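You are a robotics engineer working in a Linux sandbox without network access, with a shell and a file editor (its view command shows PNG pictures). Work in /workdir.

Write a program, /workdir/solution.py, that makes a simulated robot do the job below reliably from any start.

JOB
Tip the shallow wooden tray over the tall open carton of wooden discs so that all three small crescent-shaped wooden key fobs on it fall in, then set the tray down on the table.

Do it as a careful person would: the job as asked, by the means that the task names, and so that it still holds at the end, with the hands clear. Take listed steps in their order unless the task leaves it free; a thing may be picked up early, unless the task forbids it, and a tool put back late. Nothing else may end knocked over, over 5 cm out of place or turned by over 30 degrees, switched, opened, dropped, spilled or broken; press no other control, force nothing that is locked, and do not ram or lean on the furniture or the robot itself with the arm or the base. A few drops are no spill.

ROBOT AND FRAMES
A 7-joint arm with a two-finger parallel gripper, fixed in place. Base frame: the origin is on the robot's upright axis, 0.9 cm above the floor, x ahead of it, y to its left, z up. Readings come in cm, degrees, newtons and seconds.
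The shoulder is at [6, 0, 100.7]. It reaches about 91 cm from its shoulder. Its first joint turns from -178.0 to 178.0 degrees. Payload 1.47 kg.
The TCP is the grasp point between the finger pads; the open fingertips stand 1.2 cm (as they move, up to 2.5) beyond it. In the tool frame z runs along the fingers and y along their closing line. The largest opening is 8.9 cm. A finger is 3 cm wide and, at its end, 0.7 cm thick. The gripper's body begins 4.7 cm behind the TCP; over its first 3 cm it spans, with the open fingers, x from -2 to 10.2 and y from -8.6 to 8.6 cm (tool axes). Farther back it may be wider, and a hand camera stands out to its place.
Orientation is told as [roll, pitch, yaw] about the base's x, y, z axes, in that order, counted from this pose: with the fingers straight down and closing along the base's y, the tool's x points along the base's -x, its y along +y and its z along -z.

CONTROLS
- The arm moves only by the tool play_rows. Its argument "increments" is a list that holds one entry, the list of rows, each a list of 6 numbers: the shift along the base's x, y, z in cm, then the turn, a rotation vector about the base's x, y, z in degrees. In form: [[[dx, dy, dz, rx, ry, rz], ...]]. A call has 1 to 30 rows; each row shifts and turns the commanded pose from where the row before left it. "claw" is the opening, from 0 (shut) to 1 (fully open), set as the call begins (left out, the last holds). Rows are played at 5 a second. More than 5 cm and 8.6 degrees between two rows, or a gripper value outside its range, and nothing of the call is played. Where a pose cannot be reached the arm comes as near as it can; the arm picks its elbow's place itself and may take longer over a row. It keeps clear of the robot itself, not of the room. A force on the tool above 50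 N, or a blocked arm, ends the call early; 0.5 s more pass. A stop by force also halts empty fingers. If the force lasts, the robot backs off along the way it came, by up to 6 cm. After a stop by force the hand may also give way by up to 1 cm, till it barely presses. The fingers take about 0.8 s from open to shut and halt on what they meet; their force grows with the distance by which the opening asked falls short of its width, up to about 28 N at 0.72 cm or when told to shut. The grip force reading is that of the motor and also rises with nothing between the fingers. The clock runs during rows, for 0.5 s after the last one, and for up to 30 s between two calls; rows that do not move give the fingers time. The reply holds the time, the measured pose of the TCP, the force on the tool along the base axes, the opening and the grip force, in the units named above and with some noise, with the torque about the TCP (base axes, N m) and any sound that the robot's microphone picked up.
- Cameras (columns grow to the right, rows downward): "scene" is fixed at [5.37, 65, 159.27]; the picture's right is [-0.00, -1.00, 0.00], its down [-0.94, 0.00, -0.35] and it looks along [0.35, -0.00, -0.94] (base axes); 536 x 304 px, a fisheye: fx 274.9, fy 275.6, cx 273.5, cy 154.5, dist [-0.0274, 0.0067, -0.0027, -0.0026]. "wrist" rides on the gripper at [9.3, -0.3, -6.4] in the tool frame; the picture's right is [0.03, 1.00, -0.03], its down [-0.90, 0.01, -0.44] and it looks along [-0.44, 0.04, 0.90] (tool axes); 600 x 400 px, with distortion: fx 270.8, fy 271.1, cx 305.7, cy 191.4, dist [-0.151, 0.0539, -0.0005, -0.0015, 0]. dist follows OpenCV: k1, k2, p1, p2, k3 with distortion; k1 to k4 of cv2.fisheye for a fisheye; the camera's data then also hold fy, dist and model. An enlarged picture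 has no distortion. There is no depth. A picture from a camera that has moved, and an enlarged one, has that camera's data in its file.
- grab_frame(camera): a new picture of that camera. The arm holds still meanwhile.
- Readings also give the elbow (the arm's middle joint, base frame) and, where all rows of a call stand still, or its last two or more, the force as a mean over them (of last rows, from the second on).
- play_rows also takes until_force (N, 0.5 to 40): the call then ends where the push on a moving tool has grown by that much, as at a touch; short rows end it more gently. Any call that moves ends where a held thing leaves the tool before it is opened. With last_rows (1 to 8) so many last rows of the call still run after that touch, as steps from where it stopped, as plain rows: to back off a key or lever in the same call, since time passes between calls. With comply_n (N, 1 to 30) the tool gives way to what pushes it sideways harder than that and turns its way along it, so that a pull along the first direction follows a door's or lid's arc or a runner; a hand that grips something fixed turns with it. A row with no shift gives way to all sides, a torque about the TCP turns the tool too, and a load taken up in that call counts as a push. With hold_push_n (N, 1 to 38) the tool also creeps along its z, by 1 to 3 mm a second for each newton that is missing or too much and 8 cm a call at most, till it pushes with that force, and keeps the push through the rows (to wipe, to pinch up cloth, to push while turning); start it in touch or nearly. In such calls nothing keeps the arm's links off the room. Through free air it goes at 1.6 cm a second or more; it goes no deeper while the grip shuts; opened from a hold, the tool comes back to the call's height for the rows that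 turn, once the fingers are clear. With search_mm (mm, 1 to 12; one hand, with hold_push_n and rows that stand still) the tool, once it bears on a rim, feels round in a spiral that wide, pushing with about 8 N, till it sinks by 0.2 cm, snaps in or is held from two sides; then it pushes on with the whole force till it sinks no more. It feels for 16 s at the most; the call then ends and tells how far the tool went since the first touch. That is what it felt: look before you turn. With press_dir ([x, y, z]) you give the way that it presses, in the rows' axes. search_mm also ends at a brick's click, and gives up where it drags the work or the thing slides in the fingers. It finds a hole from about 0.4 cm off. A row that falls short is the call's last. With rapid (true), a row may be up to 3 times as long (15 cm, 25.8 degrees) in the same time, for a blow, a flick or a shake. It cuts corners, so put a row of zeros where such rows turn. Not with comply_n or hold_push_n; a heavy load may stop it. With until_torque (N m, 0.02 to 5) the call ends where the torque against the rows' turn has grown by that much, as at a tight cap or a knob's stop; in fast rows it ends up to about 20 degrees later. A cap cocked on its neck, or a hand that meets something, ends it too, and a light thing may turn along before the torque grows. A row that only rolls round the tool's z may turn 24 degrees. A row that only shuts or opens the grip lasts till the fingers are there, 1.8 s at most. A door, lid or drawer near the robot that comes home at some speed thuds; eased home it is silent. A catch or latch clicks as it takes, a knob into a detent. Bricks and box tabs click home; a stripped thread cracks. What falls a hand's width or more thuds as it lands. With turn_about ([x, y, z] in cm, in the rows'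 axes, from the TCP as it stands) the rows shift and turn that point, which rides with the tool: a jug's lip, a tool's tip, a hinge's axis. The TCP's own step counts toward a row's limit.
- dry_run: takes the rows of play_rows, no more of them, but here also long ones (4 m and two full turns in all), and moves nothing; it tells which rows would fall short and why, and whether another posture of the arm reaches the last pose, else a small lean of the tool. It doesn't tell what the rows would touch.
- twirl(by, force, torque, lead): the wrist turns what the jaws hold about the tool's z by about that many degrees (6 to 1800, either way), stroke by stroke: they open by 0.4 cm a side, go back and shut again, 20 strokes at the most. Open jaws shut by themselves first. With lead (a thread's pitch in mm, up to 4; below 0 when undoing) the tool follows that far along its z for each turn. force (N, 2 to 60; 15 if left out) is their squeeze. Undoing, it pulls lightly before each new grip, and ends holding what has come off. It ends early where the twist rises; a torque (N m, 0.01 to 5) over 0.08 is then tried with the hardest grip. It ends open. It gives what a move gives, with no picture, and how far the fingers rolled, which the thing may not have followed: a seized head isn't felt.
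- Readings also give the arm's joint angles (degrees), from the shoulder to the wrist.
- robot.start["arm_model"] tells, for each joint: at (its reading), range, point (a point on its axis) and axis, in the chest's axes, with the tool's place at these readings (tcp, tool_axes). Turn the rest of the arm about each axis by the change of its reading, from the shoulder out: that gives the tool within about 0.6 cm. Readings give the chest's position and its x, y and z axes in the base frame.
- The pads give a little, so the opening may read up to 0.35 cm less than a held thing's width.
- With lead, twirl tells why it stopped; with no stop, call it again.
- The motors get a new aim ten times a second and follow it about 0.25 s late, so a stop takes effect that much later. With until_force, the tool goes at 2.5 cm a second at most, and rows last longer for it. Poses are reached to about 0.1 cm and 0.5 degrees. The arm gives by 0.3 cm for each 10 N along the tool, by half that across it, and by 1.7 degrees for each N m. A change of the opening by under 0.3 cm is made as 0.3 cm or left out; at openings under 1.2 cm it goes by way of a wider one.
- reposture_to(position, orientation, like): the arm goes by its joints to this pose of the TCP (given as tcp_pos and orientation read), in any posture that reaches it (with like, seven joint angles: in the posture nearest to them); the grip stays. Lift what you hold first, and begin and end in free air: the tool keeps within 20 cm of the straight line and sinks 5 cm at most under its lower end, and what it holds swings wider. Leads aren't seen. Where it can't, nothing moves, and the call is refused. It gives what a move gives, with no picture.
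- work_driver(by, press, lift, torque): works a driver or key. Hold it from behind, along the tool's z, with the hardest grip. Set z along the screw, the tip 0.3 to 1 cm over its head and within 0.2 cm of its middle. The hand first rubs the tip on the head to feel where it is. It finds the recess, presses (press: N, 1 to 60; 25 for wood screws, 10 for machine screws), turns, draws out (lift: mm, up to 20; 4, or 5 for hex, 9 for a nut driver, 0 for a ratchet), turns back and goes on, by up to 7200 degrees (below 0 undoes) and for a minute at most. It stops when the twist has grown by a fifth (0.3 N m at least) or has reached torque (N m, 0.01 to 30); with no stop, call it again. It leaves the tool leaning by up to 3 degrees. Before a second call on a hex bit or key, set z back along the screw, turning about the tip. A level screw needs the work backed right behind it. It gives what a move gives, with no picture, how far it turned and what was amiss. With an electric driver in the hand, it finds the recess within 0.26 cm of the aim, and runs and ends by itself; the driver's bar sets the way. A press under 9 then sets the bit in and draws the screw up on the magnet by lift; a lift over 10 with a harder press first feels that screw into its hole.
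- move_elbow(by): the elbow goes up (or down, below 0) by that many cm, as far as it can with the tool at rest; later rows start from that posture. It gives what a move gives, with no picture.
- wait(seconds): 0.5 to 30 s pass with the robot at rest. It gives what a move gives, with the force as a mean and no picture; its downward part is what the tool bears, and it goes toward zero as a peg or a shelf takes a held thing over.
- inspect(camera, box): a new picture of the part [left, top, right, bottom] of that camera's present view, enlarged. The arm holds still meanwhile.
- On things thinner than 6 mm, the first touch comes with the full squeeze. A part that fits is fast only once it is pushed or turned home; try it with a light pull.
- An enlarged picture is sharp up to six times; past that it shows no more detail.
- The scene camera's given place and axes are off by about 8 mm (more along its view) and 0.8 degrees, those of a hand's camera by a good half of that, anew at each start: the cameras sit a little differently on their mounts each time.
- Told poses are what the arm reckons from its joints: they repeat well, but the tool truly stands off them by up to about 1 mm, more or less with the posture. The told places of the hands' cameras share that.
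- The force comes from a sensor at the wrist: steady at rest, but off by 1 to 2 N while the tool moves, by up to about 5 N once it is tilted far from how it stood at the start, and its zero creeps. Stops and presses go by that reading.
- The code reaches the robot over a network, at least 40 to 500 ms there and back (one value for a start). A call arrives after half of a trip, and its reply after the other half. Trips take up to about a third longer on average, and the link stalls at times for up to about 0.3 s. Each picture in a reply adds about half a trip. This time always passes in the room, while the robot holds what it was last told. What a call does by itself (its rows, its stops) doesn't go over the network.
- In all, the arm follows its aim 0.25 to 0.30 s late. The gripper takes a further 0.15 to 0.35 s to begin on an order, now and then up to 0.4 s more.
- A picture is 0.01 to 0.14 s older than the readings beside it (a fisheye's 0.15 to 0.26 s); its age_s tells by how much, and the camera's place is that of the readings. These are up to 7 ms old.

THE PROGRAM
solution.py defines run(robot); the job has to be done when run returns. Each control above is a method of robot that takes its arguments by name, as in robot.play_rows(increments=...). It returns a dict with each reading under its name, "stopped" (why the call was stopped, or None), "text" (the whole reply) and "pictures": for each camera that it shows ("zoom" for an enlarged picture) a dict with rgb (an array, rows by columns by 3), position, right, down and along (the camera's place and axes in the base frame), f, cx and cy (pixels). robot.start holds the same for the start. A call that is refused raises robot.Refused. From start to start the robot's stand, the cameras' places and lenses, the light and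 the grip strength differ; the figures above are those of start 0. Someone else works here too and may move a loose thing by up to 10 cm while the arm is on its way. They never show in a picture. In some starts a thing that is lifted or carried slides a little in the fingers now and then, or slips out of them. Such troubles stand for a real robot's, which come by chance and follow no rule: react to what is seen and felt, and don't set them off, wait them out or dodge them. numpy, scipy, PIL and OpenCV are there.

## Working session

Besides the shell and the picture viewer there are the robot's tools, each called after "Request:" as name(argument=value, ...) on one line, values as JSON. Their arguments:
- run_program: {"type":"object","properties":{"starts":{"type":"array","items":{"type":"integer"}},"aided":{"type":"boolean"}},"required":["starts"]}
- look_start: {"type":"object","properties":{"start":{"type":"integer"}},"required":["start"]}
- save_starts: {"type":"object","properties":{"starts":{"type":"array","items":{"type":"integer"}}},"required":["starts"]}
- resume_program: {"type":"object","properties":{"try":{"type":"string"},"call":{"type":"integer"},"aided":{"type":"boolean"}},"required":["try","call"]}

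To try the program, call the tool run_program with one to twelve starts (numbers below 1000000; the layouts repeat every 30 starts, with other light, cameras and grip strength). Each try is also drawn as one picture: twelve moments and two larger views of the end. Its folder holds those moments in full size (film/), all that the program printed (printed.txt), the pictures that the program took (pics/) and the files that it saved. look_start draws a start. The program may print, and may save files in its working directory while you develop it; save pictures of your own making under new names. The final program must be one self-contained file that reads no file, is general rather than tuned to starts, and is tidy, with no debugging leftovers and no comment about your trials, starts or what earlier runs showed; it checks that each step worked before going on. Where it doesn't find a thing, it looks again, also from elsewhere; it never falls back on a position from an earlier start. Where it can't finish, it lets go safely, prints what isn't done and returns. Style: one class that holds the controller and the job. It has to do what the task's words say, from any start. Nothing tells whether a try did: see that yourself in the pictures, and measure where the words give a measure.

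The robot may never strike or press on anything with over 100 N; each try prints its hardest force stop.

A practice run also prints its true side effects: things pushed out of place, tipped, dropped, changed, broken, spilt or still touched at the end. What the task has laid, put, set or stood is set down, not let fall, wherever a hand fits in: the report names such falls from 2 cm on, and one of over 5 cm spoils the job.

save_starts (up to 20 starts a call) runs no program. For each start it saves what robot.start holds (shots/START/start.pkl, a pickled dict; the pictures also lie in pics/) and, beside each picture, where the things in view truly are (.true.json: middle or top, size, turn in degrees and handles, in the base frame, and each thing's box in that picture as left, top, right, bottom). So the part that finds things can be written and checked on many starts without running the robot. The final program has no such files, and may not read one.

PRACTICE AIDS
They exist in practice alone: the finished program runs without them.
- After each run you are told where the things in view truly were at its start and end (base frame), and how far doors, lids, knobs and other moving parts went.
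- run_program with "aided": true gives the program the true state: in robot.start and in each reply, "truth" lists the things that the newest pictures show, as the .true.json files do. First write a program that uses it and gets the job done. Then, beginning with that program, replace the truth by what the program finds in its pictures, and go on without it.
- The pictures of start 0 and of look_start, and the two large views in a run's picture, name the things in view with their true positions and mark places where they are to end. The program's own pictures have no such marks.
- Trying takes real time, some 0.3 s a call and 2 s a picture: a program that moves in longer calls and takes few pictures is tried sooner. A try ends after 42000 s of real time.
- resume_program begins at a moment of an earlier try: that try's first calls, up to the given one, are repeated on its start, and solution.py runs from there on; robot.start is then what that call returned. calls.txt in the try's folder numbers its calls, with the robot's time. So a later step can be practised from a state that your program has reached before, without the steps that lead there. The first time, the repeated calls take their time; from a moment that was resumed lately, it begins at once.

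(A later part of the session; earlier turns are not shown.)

```bash
cd /workdir && ls && wc -l dev/main.py dev/dbg.py solution.py && cat dev/main.py | head -420
```

```text
cams.py
dev
heap.py
heap2.py
heap3.py
ik.py
lg.py
m.png
m_scene0.png
m_scene12.png
m_scene24.png
m_scene36.png
m_wrist0.png
m_wrist12.png
m_wrist24.png
m_wrist36.png
mont.py
pics
pk.py
pv.py
rel.py
runs
shots
sl.sh
solution.py
start0
summ.py
sumr.sh
t1.py
t2.py
t3.py
t4.py
t5.py
t6.py
t7.py
t8.py
  825 dev/main.py
   69 dev/dbg.py
  894 solution.py
 1788 total
"""Tip a shallow tray of key fobs into a tall carton, then set the tray back on the table.

The wrist camera finds both things. The fingers pinch a long wall of the tray, leaning back so
that the camera keeps the pouring lip in sight, and the tray is turned about that lip in the
carton's mouth. After any trouble the tray is set down and the table is looked at afresh.

Lengths are in cm, angles in degrees, places in the base frame unless told otherwise. A box (the
tray or the carton) is given by the middle of its rim, its yaw and its size; its first axis is
the way of pouring: along the tray, and across the carton.
"""
from contextlib import suppress
from copy import deepcopy
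from types import SimpleNamespace

import cv2
import numpy as np
from scipy.optimize import least_squares
from scipy.spatial.transform import Rotation

X, Y, Z = np.eye(3)
FINGERS_DOWN = np.diag([-1.0, 1.0, -1.0])
SHOULDER = np.array([6.0, 0.0, 100.7])
FULL_OPENING = 8.9
FINGER_REACH = 2.47  # of nearly shut fingers, beyond the TCP
FINGER_WIDTH = 3.0
CAMERA_CORNER = np.array([10.2, 0, -4.7])  # of the gripper's body, in the tool frame

# Nominal sizes, by which the things are recognised; the actual ones are measured.
SIZES = {"tray": np.array([20.0, 14.0, 2.2]), "carton": np.array([10.2, 20.6, 13.4])}
WALL = 0.5  # thickness of the tray's walls and floor
FOB_SIZE = np.array([4.2, 2.0, 0.8])
FOB_COUNT = 3
SIDES = ((0, 1), (1, 1), (0, -1), (1, -1))  # a box's sides, as axis and sign

PINCH_OPENING = 3.0
LIP_AIM = np.array([-1.0, -0.7, 0])  # from the carton's middle; the fobs leave the lip forwards
LIP_DEPTH = 2.8  # below the carton's rim, for a short fall that leaves the discs lying
CARRY_HEIGHT = 5.0  # above the carton's rim
POUR_TILT = 128
POUR_ROLL = 6  # gathers the fobs at the near end of the lip
MAX_ROUNDS = 14
MAX_REGRIPS = 3


# ---------------------------------------------------------------- geometry

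def turn(axis, angle):
    return Rotation.from_rotvec(axis * angle, degrees=True).as_matrix()


def wrap(angle, period=360):
    return (angle + period / 2) % period - period / 2


def bearing(point):
    """The direction in which a point lies from the shoulder."""
    return np.degrees(np.arctan2(point[1] - SHOULDER[1], point[0] - SHOULDER[0]))


def make_pose(tcp, axes):
    return SimpleNamespace(tcp=np.array(tcp, float), axes=axes)


def shifted(pose, shift):
    return make_pose(pose.tcp + shift, pose.axes)


def tool_axes(roll, pitch, yaw):
    return Rotation.from_euler("xyz", [roll, pitch, yaw], degrees=True).as_matrix() @ FINGERS_DOWN


def row_between(start, end):
    spin = Rotation.from_matrix(end.axes @ start.axes.T).as_rotvec(degrees=True)
    return np.concatenate([end.tcp - start.tcp, spin])


def finger_corner(axes):
    """From the TCP to the lowest corner of fingers that lean with the camera uppermost."""
    return axes @ [-FINGER_WIDTH / 2, 0, FINGER_REACH]


def make_box(rim, yaw, size):
    return SimpleNamespace(rim=np.array(rim, float), yaw=yaw, size=np.array(size, float),
                           axes=turn(Z, yaw))


def box_corners(size):
    """A box's corners in its own frame; the first four are those at the lip."""
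    return np.array([(x, y, z) for x in (0.5, -0.5) for y in (0.5, -0.5) for z in (0, -1)]) * size


def side_points(size, axis, sign):
    """Points along one outer edge of a box's rim, and their outward normal, in its own frame."""
    points = np.zeros((30, 3))
    points[:, axis] = sign * size[axis] / 2
    points[:, 1 - axis] = np.linspace(-0.45, 0.45, len(points)) * size[1 - axis]
    return points, sign * np.eye(3)[axis]


def level_grid(middle, yaw, reach_x, reach_y, step):
    """A level grid of points; its first index runs along the yaw."""
    x, y = (np.arange(-round(reach / step), round(reach / step) + 1) * step
            for reach in (reach_x, reach_y))
    return middle + (x[:, None, None] * X + y[None, :, None] * Y) @ turn(Z, yaw).T


def make_grip(view, tray):
    """How the tray sits in the hand, from the view (or just the pose) at which it is pinched.

    Its slide is what has changed since: the shifts along the tray and upwards, the twist
    between the pads, and the turn about the pinched wall.
    """
    pinch = finger_corner(view.axes) + Z
    return SimpleNamespace(view=view, size=tray.size, axes=view.axes.T @ tray.axes,
                           offset=pinch @ view.axes, pinch=(view.tcp + pinch - tray.rim) @ tray.axes,
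                           slide=np.zeros(4))


def held_points(pose, grip, points, slide=None):
    """Where points of the held tray's own frame are, for one slide or for an array of them."""
    along, up, twist, sag = np.transpose(grip.slide if slide is None else slide)
    swing = Rotation.from_rotvec(np.stack([sag, twist, 0 * up], -1), degrees=True)
    shift = np.stack([along, 0 * up, up], -1)
    moved = (points - grip.pinch) @ swing.inv().as_matrix() + shift[..., None, :]
    return pose.tcp + (grip.offset + moved @ grip.axes.T) @ pose.axes.T


def holding_pose(grip, point, place, axes):
    """The tool's pose that gives the held tray these axes, with a point of it at a place."""
    pose = make_pose(np.zeros(3), axes @ turn(Y, -grip.slide[2]) @ grip.axes.T)
    return shifted(pose, place - held_points(pose, grip, point[None])[0])


# ---------------------------------------------------------------- pictures

def camera_axes(camera):
    return np.array([camera["right"], camera["down"], camera["along"]], float).T


def correct_view(view, mount_error):
    """Set a view's true place and axes from the told ones and the camera's error on its mount."""
    told = camera_axes(view.camera)
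    view.eye = view.camera["position"] + told @ mount_error[:3]
    view.sight = told @ turn(mount_error[3:], 1)


def make_view(camera, mount, mount_error, opening):
    """A wrist picture with the tool's pose, and the part of it that the fingers leave free."""
    rgb = cv2.GaussianBlur(np.asarray(camera["rgb"], np.float32), (0, 0), 1.0)
    told = camera_axes(camera)
    view = SimpleNamespace(camera=camera, rgb=rgb, warmth=rgb[..., 0] - 0.7 * rgb[..., 2],
                           free=np.ones(rgb.shape[:2], np.float32),
                           tcp=camera["position"] + told @ mount.tcp, axes=told @ mount.axes)
    correct_view(view, mount_error)
    tip = 1.7 if opening > 7 else 3.0
    for sign in (-1, 1):
        finger = [(x, sign * (opening / 2 + y), z) for x in (-2.0, 2.0)
                  for y, z in ((-0.6, tip), (1.6, tip), (-0.6, -4.5), (5.0, -4.5))]
        hide(view, view.tcp + np.array(finger) @ view.axes.T)
    return view


def project(view, points):
    camera = view.camera
    local = (points - view.eye) @ view.sight
    depth = np.maximum(local[..., 2], 0.1)
    x, y = local[..., 0] / depth, local[..., 1] / depth
    k1, k2, p1, p2, k3 = camera["dist"]
    r2 = np.minimum(x * x + y * y, 3.5)
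    gain = 1 + r2 * (k1 + r2 * (k2 + r2 * k3)) + 2 * (p1 * y.clip(-2, 2) + p2 * x.clip(-2, 2))
    return np.stack([camera["cx"] + camera["f"] * (x * gain + p2 * r2),
                     camera["cy"] + camera["fy"] * (y * gain + p1 * r2)], -1)


def hide(view, corners):
    """Mark a convex body, and so what lies behind it, as not to be looked at."""
    outline = cv2.convexHull(project(view, corners).clip(-4000, 4000).astype(np.int32))
    cv2.fillConvexPoly(view.free, outline, 0)


def without(view, boxes):
    """A copy of the view in which these boxes are hidden."""
    view = deepcopy(view)
    for box in boxes:
        hide(view, box.rim + box_corners(box.size) @ box.axes.T)
    return view


def sample(image, pixels):
    """The image's values at a two-dimensional array of pixels; zero outside it."""
    return cv2.remap(image, pixels.clip(-9, 9999).astype(np.float32), None, cv2.INTER_LINEAR)


def wood_map(view):
    """From 0 to 1, how clearly each pixel is warmer in colour than the dark table."""
    red, _, blue = view.rgb.transpose(2, 0, 1)
    tint = (red - blue) / (red + blue + 12)
    dark = red + blue < np.percentile(red + blue, 50)
    return np.clip((tint - np.median(tint[dark]) - 0.07) / 0.08, 0, 1)


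def texture(view, contrast):
    """From -1 to 1, the picture's fine detail, which saturates at about this contrast."""
    grey = np.log(view.rgb.mean(2) + 10)
    detail = cv2.GaussianBlur(grey, (0, 0), 1.5) - cv2.GaussianBlur(grey, (0, 0), 6)
    return np.tanh(detail / contrast) * view.free


def likeness(a, b):
    return (a * b).sum(-1) / np.sqrt((a * a).sum(-1) * (b * b).sum(-1) + 1e-9)


def table_height(first, second):
    """The height of the level plane on which two views from above agree, or None."""
    details = [(view, texture(view, 0.1)) for view in (first, second)]
    middle = (first.eye + second.eye) / 2
    grid = level_grid(middle, 0, 42, 42, 0.6)

    def agreement(depth):
        return likeness(*(sample(detail, project(view, grid - depth * Z)).ravel()
                          for view, detail in details))

    depth = max(np.arange(35, 75, 1.0), key=agreement)
    depth = max(depth + np.arange(-1, 1.1, 0.2), key=agreement)
    return middle[2] - depth if agreement(depth) > 0.2 else None


def search_box(view, table_z, size):
    """The likeliest place of a wood-coloured box of this size on the table, or None."""
    step, reach = 0.5, min(62, round(1.2 * (view.eye[2] - table_z)))
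    foot = np.array([view.eye[0], view.eye[1], table_z])
    places = level_grid(np.zeros(3), 0, reach, reach, step)
    wood = wood_map(view)
    layers = np.dstack([sample(shown * view.free, project(view, foot + height * Z + places))
                        for height in (size[2], 0) for shown in (wood, 1 - wood)])
    count = len(layers)
    rows, columns = np.round(size[:2] * 0.8 / step).astype(int) | 1
    best_score, best = 0.45, None
    for yaw in range(-90, 90, 4):
        spin = cv2.getRotationMatrix2D((count // 2, count // 2), -yaw, 1)
        turned = cv2.warpAffine(layers, spin, (count, count))
        contrasts = []
        for axis, sign in SIDES:
            strips = cv2.blur(turned, (columns, 1) if axis == 0 else (1, rows))
            inside, outside = (np.roll(strips, -sign * round((size[axis] / 2 + gap) / step), axis)
                               for gap in (-0.9, 1.0))
            # Where a wall's outer face is in sight, the outline runs along its foot.
            face_seen = -sign * places[..., axis] > size[axis] / 2
            contrasts.append(np.where(face_seen, inside[..., 2] * outside[..., 3],
                                      inside[..., 0] * outside[..., 1]))
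        filled = cv2.blur(turned[..., 0], (columns, rows))
        score = (0.7 * np.mean(contrasts, 0) + 0.3 * np.min(contrasts, 0)) * np.minimum(2 * filled, 1)
        peak = np.unravel_index(score.argmax(), score.shape)
        if score[peak] > best_score:
            rim = foot + size[2] * Z + turn(Z, yaw) @ places[peak]
            rightwards = bearing(rim) - 90
            best_score = score[peak]
            best = make_box(rim, rightwards + wrap(yaw - rightwards, 180), size)
    return best


def trace_outline(view, box, span):
    """For each side, the rays to the sharpest fall from wood to table near the box's outline."""
    offsets = np.arange(-span - 0.2, span + 0.21, 0.05)
    sides = []
    for axis, sign in SIDES:
        points, normal = side_points(box.size, axis, sign)
        at_foot = (view.eye - box.rim) @ box.axes @ normal > box.size[axis] / 2
        comb = points[:, None] + offsets[:, None] * normal - at_foot * box.size[2] * Z
        comb = box.rim + comb @ box.axes.T
        pixels = project(view, comb)
        warmth = sample(view.warmth, pixels)
        fall = (warmth[:, :-8] - warmth[:, 8:]) / (np.abs(warmth).max(1, keepdims=True) + 10)
        seen = sample(view.free, pixels).min(1) > 0.99
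        edges = comb[np.arange(len(comb)), fall.argmax(1) + 4][seen & (fall.max(1) > 0.2)]
        sides.append(SimpleNamespace(view=view, axis=axis, sign=sign, at_foot=at_foot,
                                     rays=(edges - view.eye) @ view.sight, seen=seen.sum()))
    return sides


def outline_errors(side, box):
    eye, rays = side.view.eye, side.rays @ side.view.sight.T
    hits = eye + rays * (box.rim[2] - side.at_foot * box.size[2] - eye[2]) / rays[:, 2:]
    return side.sign * (hits - box.rim) @ box.axes[:, side.axis] - box.size[side.axis] / 2


def fit_box(view, guess, least_sides=4):
    """The box fitted to its outline from a near guess; None unless the picture bears it out.

    Where two sides may be all that is in sight, the box's height is left as it is.
    """
    stiffness = np.array([0.05, 0.05, 0.05 if least_sides > 2 else 50, 0.05])

    def changed(change):
        return make_box(guess.rim + change[:3], guess.yaw + change[3], guess.size)

    def errors(change, sides):
        box = changed(change)
        return np.concatenate([outline_errors(side, box) for side in sides] + [stiffness * change])

    change = np.zeros(4)
    for span in (1.6, 0.9, 0.6):
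        sides = trace_outline(view, changed(change), span)
        change = least_squares(errors, change, args=(sides,), loss="cauchy", f_scale=span / 4).x
    box = changed(change)
    support = [np.sum(np.abs(outline_errors(side, box)) < 0.45) / side.seen
               for side in sides if side.seen >= 6]
    if (len(support) < least_sides or np.sum(1 - np.array(support)) > 0.6
            or abs(change[2]) > 0.1 * (view.eye[2] - guess.rim[2])):
        return None
    return box


def adjust_scene(boxes, outlines, table_z, mount_error, table_felt):
    """Fit the boxes, the table's height and the camera's error on its mount to all outlines."""
    views = {id(side.view): side.view for name in boxes for side in outlines[name]}

    def unpack(values):
        return {name: make_box([x, y, values[6] + size[2]], yaw, size)
                for name, (x, y, yaw, *size) in zip(boxes, values[7:].reshape(-1, 6))}

    def errors(values):
        for view in views.values():
            correct_view(view, values[:6])
        parts = [values[:6] / 0.5, [20 * table_felt * (values[6] - table_z)]]
        for name, box in unpack(values).items():
            parts.append((box.size / SIZES[name] - 1) / 0.04)
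            parts += [3 * outline_errors(side, box) for side in outlines[name]]
        return np.concatenate(parts)

    values = np.concatenate([mount_error, [table_z]]
                            + [[*box.rim[:2], box.yaw, *box.size] for box in boxes.values()])
    values = least_squares(errors, values, loss="soft_l1", ftol=1e-4, max_nfev=20).x
    return unpack(values), values[6], values[:6]


def fobs_on_tray(view, tray):
    """About how many fobs lie on the tray, and the points of its floor that they cover."""
    step = 0.1
    floor = level_grid((WALL - tray.size[2]) * Z, 0, *(tray.size[:2] / 2 - WALL - 0.8), step)
    pixels = project(view, tray.rim + floor @ tray.axes.T)
    shade = np.log(sample(view.rgb, pixels) + 12)
    energy = 0
    for axis in (0, 1):
        # The grain and the walls' shadows run straight across the floor; the fobs' edges don't.
        slope = np.gradient(shade, step, axis=axis)
        straight = np.median(slope, axis=1 - axis, keepdims=True)
        energy = energy + np.minimum(slope ** 2, (slope - straight) ** 2).mean(2)
    edges = ((energy > 0.4 ** 2) & (sample(view.free, pixels) > 0.99)).astype(np.uint8)
    covered = np.zeros_like(edges)
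    count = 0
    for contour in cv2.findContours(edges, cv2.RETR_EXTERNAL, cv2.CHAIN_APPROX_SIMPLE)[0]:
        hull = cv2.convexHull(contour)
        area = cv2.contourArea(hull) * step ** 2
        if area > 1.5 and min(cv2.minAreaRect(hull)[1]) * step > 0.8:
            cv2.fillConvexPoly(covered, hull, 1)
            count += max(1, round(area / 9.5))
    return count, tray.rim + floor[covered > 0] @ tray.axes.T


def fobs_on_table(view, table_z):
    """How many wood-coloured things of a fob's size lie free on the table."""
    step = 0.15
    pixels = project(view, level_grid([*view.eye[:2], table_z + FOB_SIZE[2]], 0, 30, 30, step))
    taken = (sample(wood_map(view), pixels) > 0.9) | (sample(view.free, pixels) < 0.99)
    _, labels, stats, _ = cv2.connectedComponentsWithStats(taken.astype(np.uint8))
    count = 0
    for label, area in enumerate(stats[:, cv2.CC_STAT_AREA] * step ** 2):
        if 0.55 < area / FOB_SIZE[:2].prod() < 1.3:
            sides = cv2.minAreaRect(np.argwhere(labels == label).astype(np.float32) * step)[1]
            count += np.allclose(sorted(sides, reverse=True), FOB_SIZE[:2] + 0.4, atol=0.7)
    return count


def track_tray(view, grip):
    """The held tray's slide with which its floor and rim look as they did when it was pinched."""
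    random = np.random.default_rng(0)
    ahead, aside = grip.size[:2] / 2
    floor = WALL - grip.size[2]
    points = np.vstack([
        random.uniform([0, WALL - aside, floor], [ahead - 2, aside - 2, floor], (700, 3)),
        random.uniform([ahead - WALL, -aside, 0], [ahead + 0.1, aside, 0], (300, 3)),
        random.uniform([0, aside - WALL, 0], [ahead, aside + 0.1, 0], (200, 3))])
    pixels = project(grip.view, held_points(grip.view, grip, points, np.zeros((1, 4))))
    before = sample(texture(grip.view, 0.015), pixels)[0]
    points, before = points[before != 0], before[before != 0]
    detail = texture(view, 0.015)

    def ranked(slides):
        now = sample(detail, project(view, held_points(view, grip, points, slides)))
        change = np.sum(((slides - grip.slide) / [1.3, 1.5, 4, 4]) ** 2, 1)
        return slides[np.argsort(0.04 * change - likeness(now, before))]

    slides = grip.slide + random.normal(size=(4000, 4)) * [0.7, 0.8, 3, 1.5]
    for spread in (1, 0.7, 0.4, 0.2, 0.1):
        leaders = ranked(np.vstack([slides, grip.slide]))[:20]
        scatter = random.normal(size=(400, 4)) * [0.15, 0.15, 1.2, 0.6] * spread
        slides = np.vstack([leaders, np.repeat(leaders, 20, 0) + scatter])
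    return ranked(slides)[0]


# ---------------------------------------------------------------- controller and job

class TrayTipper:
    """The controller and the job. A step that doesn't work out raises RuntimeError."""

    def __init__(self, robot):
        self.robot = robot
        self.reading = robot.start
        camera = robot.start["pictures"]["wrist"]
        self.mount = make_pose((self.pose.tcp - camera["position"]) @ camera_axes(camera),
                               camera_axes(camera).T @ self.pose.axes)
        self.mount_error = np.zeros(6)
        self.table_z = None
        self.table_felt = False
        self.boxes = {}
        self.outlines = {}
        self.home = None  # where the tray was first taken from
        self.grip = None
        self.swing = 0  # of the way of pouring towards the robot, to save reach
```

```bash
cd /workdir && sed -n '421,900p' dev/main.py
```

```text
        self.regrips = 0
        self.pours = 0
        self.fobs_poured = 0
        self.tray_set_down = True

    # ---- moving

    @property
    def pose(self):
        return make_pose(self.reading["tcp_pos"], tool_axes(*self.reading["orientation"]))

    def play(self, rows, **options):
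        """Play rows, and give the reason if they were stopped."""
        for first in range(0, len(rows), 30):
            self.reading = self.robot.play_rows(
                increments=[np.array(rows[first:first + 30], float).tolist()], **options)
            if self.grip and self.reading["width"] < WALL / 3:
                self.lose_grip()
                raise RuntimeError("the tray left the fingers")
            if self.reading["stopped"]:
                return self.reading["stopped"]
        return None

    def lose_grip(self):
        """Note that the tray is no longer held, and is to be looked for below where it was."""
        self.boxes["tray"].rim[:2] = held_points(self.pose, self.grip, np.zeros((1, 3)))[0, :2]
        self.outlines["tray"] = []
        self.grip = None

    def rows_along(self, poses, step, spin):
        rows = []
        for start, end in zip([self.pose] + poses, poses):
            row = row_between(start, end)
            count = int(max(np.linalg.norm(row[:3]) / step, np.linalg.norm(row[3:]) / spin)) + 1
            rows += [row / count] * count
        return rows

    def follow(self, poses, step=4.5, spin=8.4, opening=None, exact=True):
        """Go through the poses, and check that the last one is reached."""
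        options = {} if opening is None else {"claw": opening / FULL_OPENING}
        for _ in range(2):
            stopped = self.play(self.rows_along(poses, step, spin) + [np.zeros(6)], **options)
            miss = row_between(self.pose, poses[-1])
            if np.linalg.norm(miss[:3]) < 0.5 and np.linalg.norm(miss[3:]) < 2.5:
                return
            if stopped:
                break
            poses = poses[-1:]
        if exact:
            raise RuntimeError(stopped or "the arm fell short of a pose")

    def route(self, goals):
        """Poses through the goals that turn the hand the way round which its last joint allows."""
        poses, start, wrist = [], self.pose, self.reading["joint angles"][6]
        for goal in goals:
            begin, end = (Rotation.from_matrix(pose.axes @ FINGERS_DOWN).as_euler("xyz", degrees=True)
                          for pose in (start, goal))
            wrist += wrap(bearing(goal.tcp) - bearing(start.tcp))
            final_wrist = wrap(bearing(goal.tcp) + 180 - end[2])
            change = end - begin
            change[2] = wrist - final_wrist + wrap(change[2] - wrist + final_wrist)
            for share in np.linspace(0, 1, int(abs(change[2]) / 45) + 2)[1:]:
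                poses.append(make_pose(start.tcp + share * (goal.tcp - start.tcp),
                                       tool_axes(*(begin + share * change))))
            start, wrist = goal, final_wrist
        return poses

    def in_reach(self, poses):
        rows = [row_between(start, end).tolist() for start, end in zip([self.pose] + poses, poses)]
        return "fall short" not in self.robot.dry_run(increments=[rows])["text"]

    def set_fingers(self, opening):
        self.play([np.zeros(6)] * 3, claw=opening / FULL_OPENING)

    def touch_down(self, depth):
        """Sink gently until something bears the hand."""
        if not self.play([[0, 0, -0.25, 0, 0, 0]] * round(depth / 0.25), until_force=3):
            raise RuntimeError("felt nothing under the hand")

    def rise_to(self, height, **options):
        if self.pose.tcp[2] < height - 0.5:
            self.follow([shifted(self.pose, (height - self.pose.tcp[2]) * Z)], **options)

    def rise_clear(self):
        """Take the empty hand straight up, above everything on the table."""
        if self.table_z is not None:
            overhang = max(0, -(self.pose.axes @ CAMERA_CORNER)[2])
            self.rise_to(self.table_z + SIZES["carton"][2] + 6 + overhang, exact=False)

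    def untwist_arm(self):
        """In free air, bring the arm back into one upright plane, from which it reaches best."""
        joints = np.array(self.reading["joint angles"])
        if abs(joints[2]) > 20:
            joints[[0, 2, 4]] = bearing(self.pose.tcp), 0, 0
            with suppress(self.robot.Refused):
                self.reading = self.robot.reposture_to(
                    position=self.reading["tcp_pos"], orientation=self.reading["orientation"],
                    like=joints.tolist())

    # ---- looking

    def look(self):
        camera = self.robot.grab_frame(camera="wrist")["pictures"]["wrist"]
        return make_view(camera, self.mount, self.mount_error, self.reading["width"])

    def look_from(self, eye, heading, slant=0):
        """Look down from a place, slanting outwards; from nearer by if it is out of reach."""
        self.rise_clear()
        squint = np.degrees(np.arccos(self.mount.axes[2, 2]))
        for nearer in (0, 4, 8, 12):
            axes = tool_axes(0, squint + slant + 1.5 * nearer, heading + 180)
            tcp = eye - nearer * turn(Z, heading) @ X + axes @ self.mount.axes.T @ self.mount.tcp
            poses = self.route([make_pose(tcp, axes)])
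            if self.in_reach(poses):
                break
        self.follow(poses, opening=FULL_OPENING, exact=False)
        self.untwist_arm()
        return self.look()

    def find(self, name, view, guess=None, least_sides=4):
        """Look for a thing in a view; if it is there, note its place and its outline."""
        view = without(view, [box for other, box in self.boxes.items() if other != name])
        known = self.boxes.get(name)
        guess = guess or search_box(view, self.table_z, known.size if known else SIZES[name])
        box = guess and fit_box(view, guess, least_sides)
        if not box:
            return False
        unmoved = (known and np.linalg.norm((box.rim - known.rim)[:2]) < 2
                   and abs(wrap(box.yaw - known.yaw)) < 4)
        earlier = self.outlines[name][-28:] if unmoved else []
        self.boxes[name] = box
        self.outlines[name] = earlier + trace_outline(view, box, 0.6)
        return True

    def adjust(self):
        boxes = {name: box for name, box in self.boxes.items() if self.outlines[name]}
        boxes, self.table_z, self.mount_error = adjust_scene(
            boxes, self.outlines, self.table_z, self.mount_error, self.table_felt)
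        self.boxes.update(boxes)

    def survey(self):
        """Look round from high up, ever farther to the sides, until both things are known."""
        ahead = bearing(self.pose.tcp)
        headings = [ahead + swing for swing in (0, 25, -25, 50, -50, 75, -75, 100, -100)
                    if abs(ahead + swing) < 135]
        while len(self.boxes) < len(SIZES):
            if not headings:
                missing = " or the ".join(name for name in SIZES if name not in self.boxes)
                self.boxes.clear()
                raise RuntimeError(f"found no trace of the {missing} on the table")
            for box in self.boxes.values():
                headings.sort(key=lambda heading: abs(heading - bearing(box.rim)))
            heading = headings.pop(0)
            views = [self.look_from(SHOULDER + turn(Z, heading) @ [52, side, 32], heading, 10)
                     for side in (-7, 7)]
            if not self.boxes and not self.table_felt:
                self.table_z = table_height(*views)
            if self.table_z is not None:
                for name in SIZES:
                    for view in views:
                        self.find(name, view)

    def look_over(self, name):
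        """Find a thing from close above, searching again if it isn't there; gives the view."""
        for _ in range(4):
            self.survey()
            rim = self.boxes[name].rim
            view = self.look_from(rim + 29 * Z, bearing(rim))
            if not self.find(name, view):
                del self.boxes[name]
            elif np.linalg.norm((self.boxes[name].rim - rim)[:2]) < 3.5:
                return view
        raise RuntimeError(f"got no clear view of the {name}")

    def look_at_load(self):
        """See how the tray now sits in the fingers; gives the view of what lies around it."""
        view = self.look()
        self.grip.slide = track_tray(view, self.grip)
        hide(view, held_points(view, self.grip, box_corners(self.grip.size + [0.8, 0.8, 0])))
        return view

    # ---- planning

    def lip_pose(self, grip, place, axes):
        """The tool's pose that holds the tray with its lip over a place, reaching down to it."""
        pose = holding_pose(grip, X * grip.size[0] / 2, place, axes)
        lowest = held_points(pose, grip, box_corners(grip.size)[:4])[:, 2].min()
        return shifted(pose, (place[2] - lowest) * Z)

    def checking_pose(self, grip):
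        """The tray level by the carton, where it leaves the carton's near end in sight."""
        carton = self.boxes["carton"]
        return self.lip_pose(grip, carton.rim + carton.axes @ [-2, 3.5, CARRY_HEIGHT], carton.axes)

    def pour_pose(self, grip, tilt, height=None):
        """The tray at this tilt, with its lip at this height over the carton's rim."""
        carton = self.boxes["carton"]
        if height is None:
            height = np.interp(tilt, [0, 60], [CARRY_HEIGHT, 2.2])
        aim = LIP_AIM + [np.interp(self.swing, [-24, -16, 0], [1, 1.9, 0]), 0, height]
        roll = np.interp(tilt, [0, 16], [0, POUR_ROLL])
        axes = turn(Z, carton.yaw + self.swing) @ turn(X, roll) @ turn(Y, tilt)
        return self.lip_pose(grip, carton.rim + carton.axes @ aim, axes)

    def pour_arc(self, grip, start, end, height=None):
        tilts = np.linspace(start, end, int(abs(end - start) / 16) + 2)[1:]
        return [self.pour_pose(grip, tilt, height) for tilt in tilts]

    def home_pose(self, height, tilt=0):
        """The held tray at this height over the place that it was first taken from."""
        yaw = self.boxes["tray"].yaw
        axes = turn(Z, yaw + wrap(self.home.yaw - yaw, 180))
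        lip = [*self.home.rim[:2], self.table_z] + axes @ [self.grip.size[0] / 2, 0, height]
        return self.lip_pose(self.grip, lip, axes @ turn(Y, tilt))

    def pinch_pose(self, lean, along):
        """The fingers astride the tray's right-hand wall, with their corner on its floor."""
        tray = self.boxes["tray"]
        axes = tool_axes(0, lean, tray.yaw + 180)
        corner = tray.rim + tray.axes @ [along, (WALL - tray.size[1]) / 2, WALL - tray.size[2]]
        return make_pose(corner - finger_corner(axes), axes)

    def free_spot(self, fob_points):
        """The place along the pinched wall, nearest its middle, with no fob in the way, or None."""
        tray = self.boxes["tray"]
        local = (fob_points - tray.rim) @ tray.axes
        near_wall = local[local[:, 1] < PINCH_OPENING / 2 + 1.2 - tray.size[1] / 2, 0]
        return next((along for along in (0, -1, 1, -2, 2, -3)
                     if np.all(np.abs(near_wall - along) > 0.8)), None)

    def plan_pinch(self, fob_points):
        """Choose a pinch, and a way of pouring, with which the arm reaches all the way."""
        seen = self.boxes["tray"]
        for flip, lean in ((0, 45), (0, 37), (-180, 45), (-180, 37)):
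            tray = self.boxes["tray"] = make_box(seen.rim, seen.yaw + flip, seen.size)
            if flip:
                self.outlines["tray"] = []
            along = self.free_spot(fob_points)
            if along is None:
                continue
            pinch = self.pinch_pose(lean, along)
            above = shifted(pinch, 15 * Z)
            if not self.in_reach(self.route([above, shifted(pinch, -2 * Z)])):
                continue
            grip = make_grip(pinch, tray)
            poses = self.route([above, pinch, above, self.checking_pose(grip)])
            for swing in (0, -8, -16, -24, -32):
                self.swing = swing
                if self.in_reach(poses + self.pour_arc(grip, 0, POUR_TILT + 4)):
                    return lean, along
        raise RuntimeError("found no hold on the tray with which the arm can tip it over the carton")

    # ---- steps

    def pinch_tray(self, fob_points):
        lean, along = self.plan_pinch(fob_points)
        for height, least_sides in ((15, 3), (4, 2)):
            self.follow(self.route([shifted(self.pinch_pose(lean, along), height * Z)]),
                        opening=PINCH_OPENING)
            if not self.find("tray", self.look(), self.boxes["tray"], least_sides):
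                raise RuntimeError("the tray isn't where it was")
            if not self.table_felt:
                self.adjust()
        pinch = self.pinch_pose(lean, along)
        self.follow([shifted(pinch, 2.8 * Z)])
        self.touch_down(4.5)
        if not -1.0 < self.pose.tcp[2] - pinch.tcp[2] < 1.2:
            raise RuntimeError("the fingers didn't come down on the tray's floor")
        floor_z = (self.pose.tcp + finger_corner(self.pose.axes))[2]
        self.play([[0, 0, 0.04, 0, 0, 0]])
        self.set_fingers(0)
        tray = None
        if 0.6 * WALL < self.reading["width"] < 1.6 * WALL:
            if not self.table_felt:
                self.table_z, self.table_felt = floor_z - WALL, True
                self.adjust()
            view = self.look()
            tray = fit_box(view, self.boxes["tray"], least_sides=2)
        if not tray:
            self.set_fingers(PINCH_OPENING)
            raise RuntimeError("the fingers didn't close on the tray's wall")
        self.home = self.home or tray
        self.grip = make_grip(view, tray)
        self.tray_set_down = False

    def check_hold(self):
        """Look at the load, and call for a new grip if it has slid far; gives the view."""
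        view = self.look_at_load()
        _, up, twist, _ = self.grip.slide
        if (up < -0.6 or abs(twist) > 8) and self.regrips < MAX_REGRIPS:
            self.regrips += 1
            raise RuntimeError("the tray has slid in the fingers")
        return view

    def lift_tray(self):
        self.follow([shifted(self.pose, 4 * Z)], step=1.0)

    def carry_to_carton(self):
        self.rise_to(self.checking_pose(self.grip).tcp[2], step=2.5)
        self.check_hold()
        self.follow(self.route([self.checking_pose(self.grip)]))
        carton = fit_box(self.check_hold(), self.boxes["carton"], least_sides=2)
        if not carton:
            raise RuntimeError("the carton isn't where it was")
        self.boxes["carton"] = carton

    def tip_tray(self):
        """Let the fobs slide gently to the lip, lower it into the carton, and tip them over it."""
        grip = self.grip
        self.follow(self.pour_arc(grip, 0, 70), spin=4.0)
        sides = trace_outline(self.look_at_load(), self.boxes["carton"], 0.8)
        if any(side.seen >= 8 and len(side.rays) < 0.6 * side.seen for side in sides):
            raise RuntimeError("the carton isn't where it was")
        self.follow(self.pour_arc(grip, 70, 82), spin=4.0)
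        height = -LIP_DEPTH
        dip = self.rows_along([self.pour_pose(grip, 82, height)], step=0.4, spin=2.0)
        # The lip stays above the rim where it lies too far askew to fit in, or meets something.
        if self.swing < -16 or self.play(dip, until_force=2.5):
            height = 1.5
            self.follow([self.pour_pose(grip, 82, height)])
        self.follow(self.pour_arc(grip, 82, POUR_TILT, height), spin=2.5)

    def put_tray_down(self):
        """Take the tray back, levelling it on the way, and let go once the table bears it."""
        forward, _, upward = (self.pose.axes @ self.grip.axes).T
        tilt = np.degrees(np.arctan2(-forward[2], upward[2]))
        lowest = held_points(self.pose, self.grip, box_corners(self.grip.size))[:, 2].min()
        height = max(lowest - self.table_z, 4)
        if tilt > 15:
            height = self.boxes["carton"].size[2] + CARRY_HEIGHT
            self.rise_to(self.pose.tcp[2] + self.table_z + height - lowest, step=1.5)
        if tilt > 90:
            self.follow(self.pour_arc(self.grip, tilt, 90, CARRY_HEIGHT), exact=False)
        self.follow(self.route([self.home_pose(height, min(tilt, 45))]))
        self.look_at_load()
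        self.follow([self.home_pose(4)])
        self.look_at_load()
        self.follow([self.home_pose(1.5)], step=1.5)
        self.touch_down(4)
        if self.pose.tcp[2] > self.home_pose(1.0).tcp[2]:
            self.touch_down(3)
        self.let_go()
        self.tray_set_down = True

    def let_go(self):
        self.lose_grip()
        self.set_fingers(PINCH_OPENING)

    def do_round(self):
        """See how things stand and do what is left. Gives what is amiss once no more can be done."""
        if self.grip:
            self.put_tray_down()
        views = [self.look_over("tray"), self.look_over("carton")]
        count, fob_points = fobs_on_tray(views[0], self.boxes["tray"])
        emptied = self.pours and not count
        if emptied and self.tray_set_down:
            if any(fobs_on_table(without(view, self.boxes.values()), self.table_z) for view in views):
                return ["a fob seems to lie on the table"]
            if self.fobs_poured < FOB_COUNT:
                return [f"only {self.fobs_poured} fobs were seen on the tray before it was tipped"]
            return []
        self.pinch_tray(fob_points)
        self.lift_tray()
        if not emptied:
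            self.carry_to_carton()
            self.tip_tray()
            self.pours += 1
            self.fobs_poured += count
        self.put_tray_down()
        return None

    def give_up(self):
        """Leave the tray on whatever bears it and take the hand away; gives what is amiss."""
        if self.grip:
            with suppress(RuntimeError, self.robot.Refused):
                self.put_tray_down()
        with suppress(RuntimeError, self.robot.Refused):
            if self.grip:
                self.touch_down(self.pose.tcp[2] - self.table_z)
                self.let_go()
        with suppress(RuntimeError, self.robot.Refused):
            self.rise_clear()
        amiss = ["the tray wasn't seen to be empty" if self.pours else "the fobs aren't tipped in"]
        return amiss + ([] if self.tray_set_down else ["the tray isn't set down in its place"])

    def work(self):
        amiss, troubles = None, []
        for _ in range(MAX_ROUNDS):
            try:
                amiss = self.do_round()
            except (RuntimeError, self.robot.Refused) as trouble:
                print(f"Trouble: {trouble}.")
                troubles.append(str(trouble))
            if amiss is not None or (troubles and troubles.count(troubles[-1]) > 4):
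                break
        if amiss is None:
            amiss = self.give_up()
        if amiss:
            print(f"Not done: {'; '.join(amiss)}.")
        else:
            print("Done: the fobs are tipped into the carton and the tray is on the table.")


def run(robot):
    TrayTipper(robot).work()
```

```bash
cd /workdir && cat dev/dbg.py; cat sumr.sh; cat sl.sh; cat heap3.py
```

```text
# ======== development wrapper
import pickle as _pk, copy as _cp, traceback as _tb
np.set_printoptions(precision=2,suppress=True,linewidth=200)
_S=SimpleNamespace(log=None,job=None,n=0,T={},fobs=[])
def _p(*a):
    print('%5.1f'%_S.job.reading['clock'],*a,file=_S.log); _S.log.flush()
def _note(r):
    fobs=[]
    for t in r.get('truth',[]):
        if t['name']=='wooden drying tray': _S.T['tray']=t
        if t['name']=='open carton': _S.T['carton']=t
        if t['name']=='wooden key fob': fobs.append(t['centre'])
    _S.fobs=fobs
def _err(name,b):
    t=_S.T.get(name)
    if b is None: return None
    if not t: return np.r_[b.rim,b.yaw]
    return np.r_[b.rim-np.r_[t['centre'][:2],t['foot_top_z'][1]],wrap(b.yaw-t['yaw'],180)]
def _wrap(name,after):
    holder=TrayTipper if hasattr(TrayTipper,name) else None
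    f=getattr(holder,name) if holder else globals()[name]
    def g(*a,**k):
        try: r=f(*a,**k)
        except RuntimeError as e:
            if name=='do_round': _p('TROUBLE',e)
            raise
        after(r,*a,**k); return r
    if holder: setattr(holder,name,g)
    else: globals()[name]=g
class _R:
    def __init__(s,r): s.r=r; s.start=r.start; s.Refused=r.Refused; _note(r.start)
    def __getattr__(s,n):
        def g(**k):
            r=getattr(s.r,n)(**k); _note(r)
            if n=='play_rows': _p('  mv',len(k['increments'][0]),r['tcp_pos'],r['orientation'],r['width'],r['grasp_force'],'J',[round(j) for j in r['joint angles']],(r['stopped'] or '')[:70],[l for l in r['text'].split('\n') if 'sound' in l or 'short' in l or 'thud' in l] or '', _S.T.get('tray',{}).get('centre',''))
            if n=='reposture_to': _p('elbow',r['elbow'],r['joint angles'],r['stopped'],r['text'][:150].replace('\n',' | '))
            if n=='dry_run' and 'short' in r['text']: _p('dry',r['text'][:130])
            if n=='grab_frame': _S.n+=1; _S.truth=r.get('truth')
            return r
        return g
def _dump(tag,view,**k):
    j=_S.job
    _pk.dump(dict(camera=view.camera,mount=j.mount,me=j.mount_error,w=j.reading['width'],truth=_S.truth,boxes=j.boxes,table_z=j.table_z,**k),open(f'{_S.n:02d}_{tag}.pkl','wb'))
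def _trk(r,view,grip):
    _dump('trk',view); t=_S.T.get('tray'); e=''
    if t:
        A=view.axes@grip.axes; c=np.array([[0,0,-1.1]])
        e=f"true shift {(t['centre']-held_points(view,grip,c,np.zeros(4))[0])@A} err {(held_points(view,grip,c,r)[0]-t['centre'])@A} tilt {t['tilt']}"
    _p('track',np.round(r,1),e)
_wrap('track_tray',_trk)
_wrap('look',lambda r,s:(_dump('v',r),setattr(_S,'view',r)))
_wrap('find',lambda r,s,name,*a,**k:_p('find',_S.n,name,_err(name,s.boxes[name]) if r else 'NO'))
_wrap('adjust',lambda r,s:_p('adjust',s.mount_error,*[f'{n} {_err(n,b)} {b.size}' for n,b in s.boxes.items()]))
_wrap('table_height',lambda r,*a:_p('table',r))
_wrap('fobs_on_tray',lambda r,*a:_p('fobs',r[0],len(r[1])))
_wrap('plan_pinch',lambda r,s,*a:_p('plan',r,s.swing))
_wrap('look_at_load',lambda r,s:_p('cartonchk',[(int(x.seen),len(x.rays),round(float(np.median(outline_errors(x,s.boxes['carton']))),1) if len(x.rays) else 0) for x in trace_outline(r,s.boxes['carton'],0.8)]))
_wrap('carry_to_carton',lambda r,s:_p('refit',_err('carton',s.boxes['carton'])))
_wrap('fobs_on_table',lambda r,*a:_p('strays',r))
_wrap('do_round',lambda r,s:None)
def run(robot):
    _S.log=open('log.txt','w'); _S.job=TrayTipper(_R(robot))
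    try:
        _S.job.work()
        j=_S.job
        if _S.T: j.look_over('carton'); j.rise_to(118); j.follow(j.route([make_pose([35,-25,120],tool_axes(0,0,140))]),exact=False)
    except Exception: _p(_tb.format_exc()); raise
for r in $(ls -dv runs/$1_*); do echo "== $r $(grep -c track $r/log.txt) $(grep -h plan $r/log.txt | cut -c12-| tr '\n' ' ' | sed 's/np.float64//g') fobs $(grep -h ' fobs' $r/log.txt | awk '{print $3}' | tr '\n' ' ')"; grep -hE "TROUBLE|Traceback" $r/log.txt | cut -c1-130; python3 - $r <<'PY'
import sys,re,numpy as np
for l in open(sys.argv[1]+'/log.txt'):
    m=re.search(r'true shift \[(.*?)\] err \[(.*?)\]',l)
    if m and np.abs(np.array(m[2].split(),float)).max()>0.4: print(l.rstrip()[:130])
PY
done
awk -v a=$2 -v b=$3 '$1+0>=a && $1+0<=b' runs/$1/log.txt | grep -vE "find|adjust|cartonchk" | sed -E 's/ J \[[^]]*\]//; s/the force on the tool changed.*aske?//' | cut -c1-150
import pickle,sys,numpy as np,glob,os,re
from types import SimpleNamespace
np.set_printoptions(precision=1,suppress=True,linewidth=200)
def things(f):
    T=pickle.load(open(f,'rb')).get('truth') or []
    c=[t for t in T if t['name']=='open carton']
    if not c: return []
    c=c[0]; rim=np.r_[c['centre'][:2],c['foot_top_z'][1]]; a=np.radians(c['yaw'])
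    A=np.array([[np.cos(a),-np.sin(a),0],[np.sin(a),np.cos(a),0],[0,0,1]])
    out=[]
    for t in T:
        l=(np.array(t['centre'])-rim)@A
        if abs(l[0])<5.2 and abs(l[1])<10.5 and l[2]<0 and ('blank' in t['name'] or 'key fob' in t['name'] or 'pack' in t['name']): out.append((t['name'],l,t['tilt'],t['yaw']-c['yaw']))
    return out
ref=[t for r in ('runs/008_start1','runs/008_start7') for i in range(1,12) for t in things(f'{r}/{i:02d}_v.pkl')]
for r in sorted(sys.argv[1:],key=lambda r:[int(x) for x in re.findall(r'\d+',r)]):
    fs=sorted(glob.glob(r+'/*_v.pkl')); end=things(fs[-1]); txt=''; worst=(0,0,0)
    for n,l,ti,y in end:
        if 'key fob' in n: continue
        c=[(np.linalg.norm(l-l0),abs(ti-t0),abs((y-y0+180)%360-180)) for n0,l0,t0,y0 in ref if n0==n]
        if not c: continue
        m=min(c,key=lambda m:m[0]*10+m[1]+m[2]/2)
        if 'taped' in n: txt+=' %s %.1f/%d/%d'%(n[:4],*m)
        else: worst=max(worst,m,key=lambda m:m[0]*10+m[1])
    print(r[5:],txt,' other %.1f/%d/%d'%worst,*[l for n,l,_,_ in end if 'key fob' in n])
```

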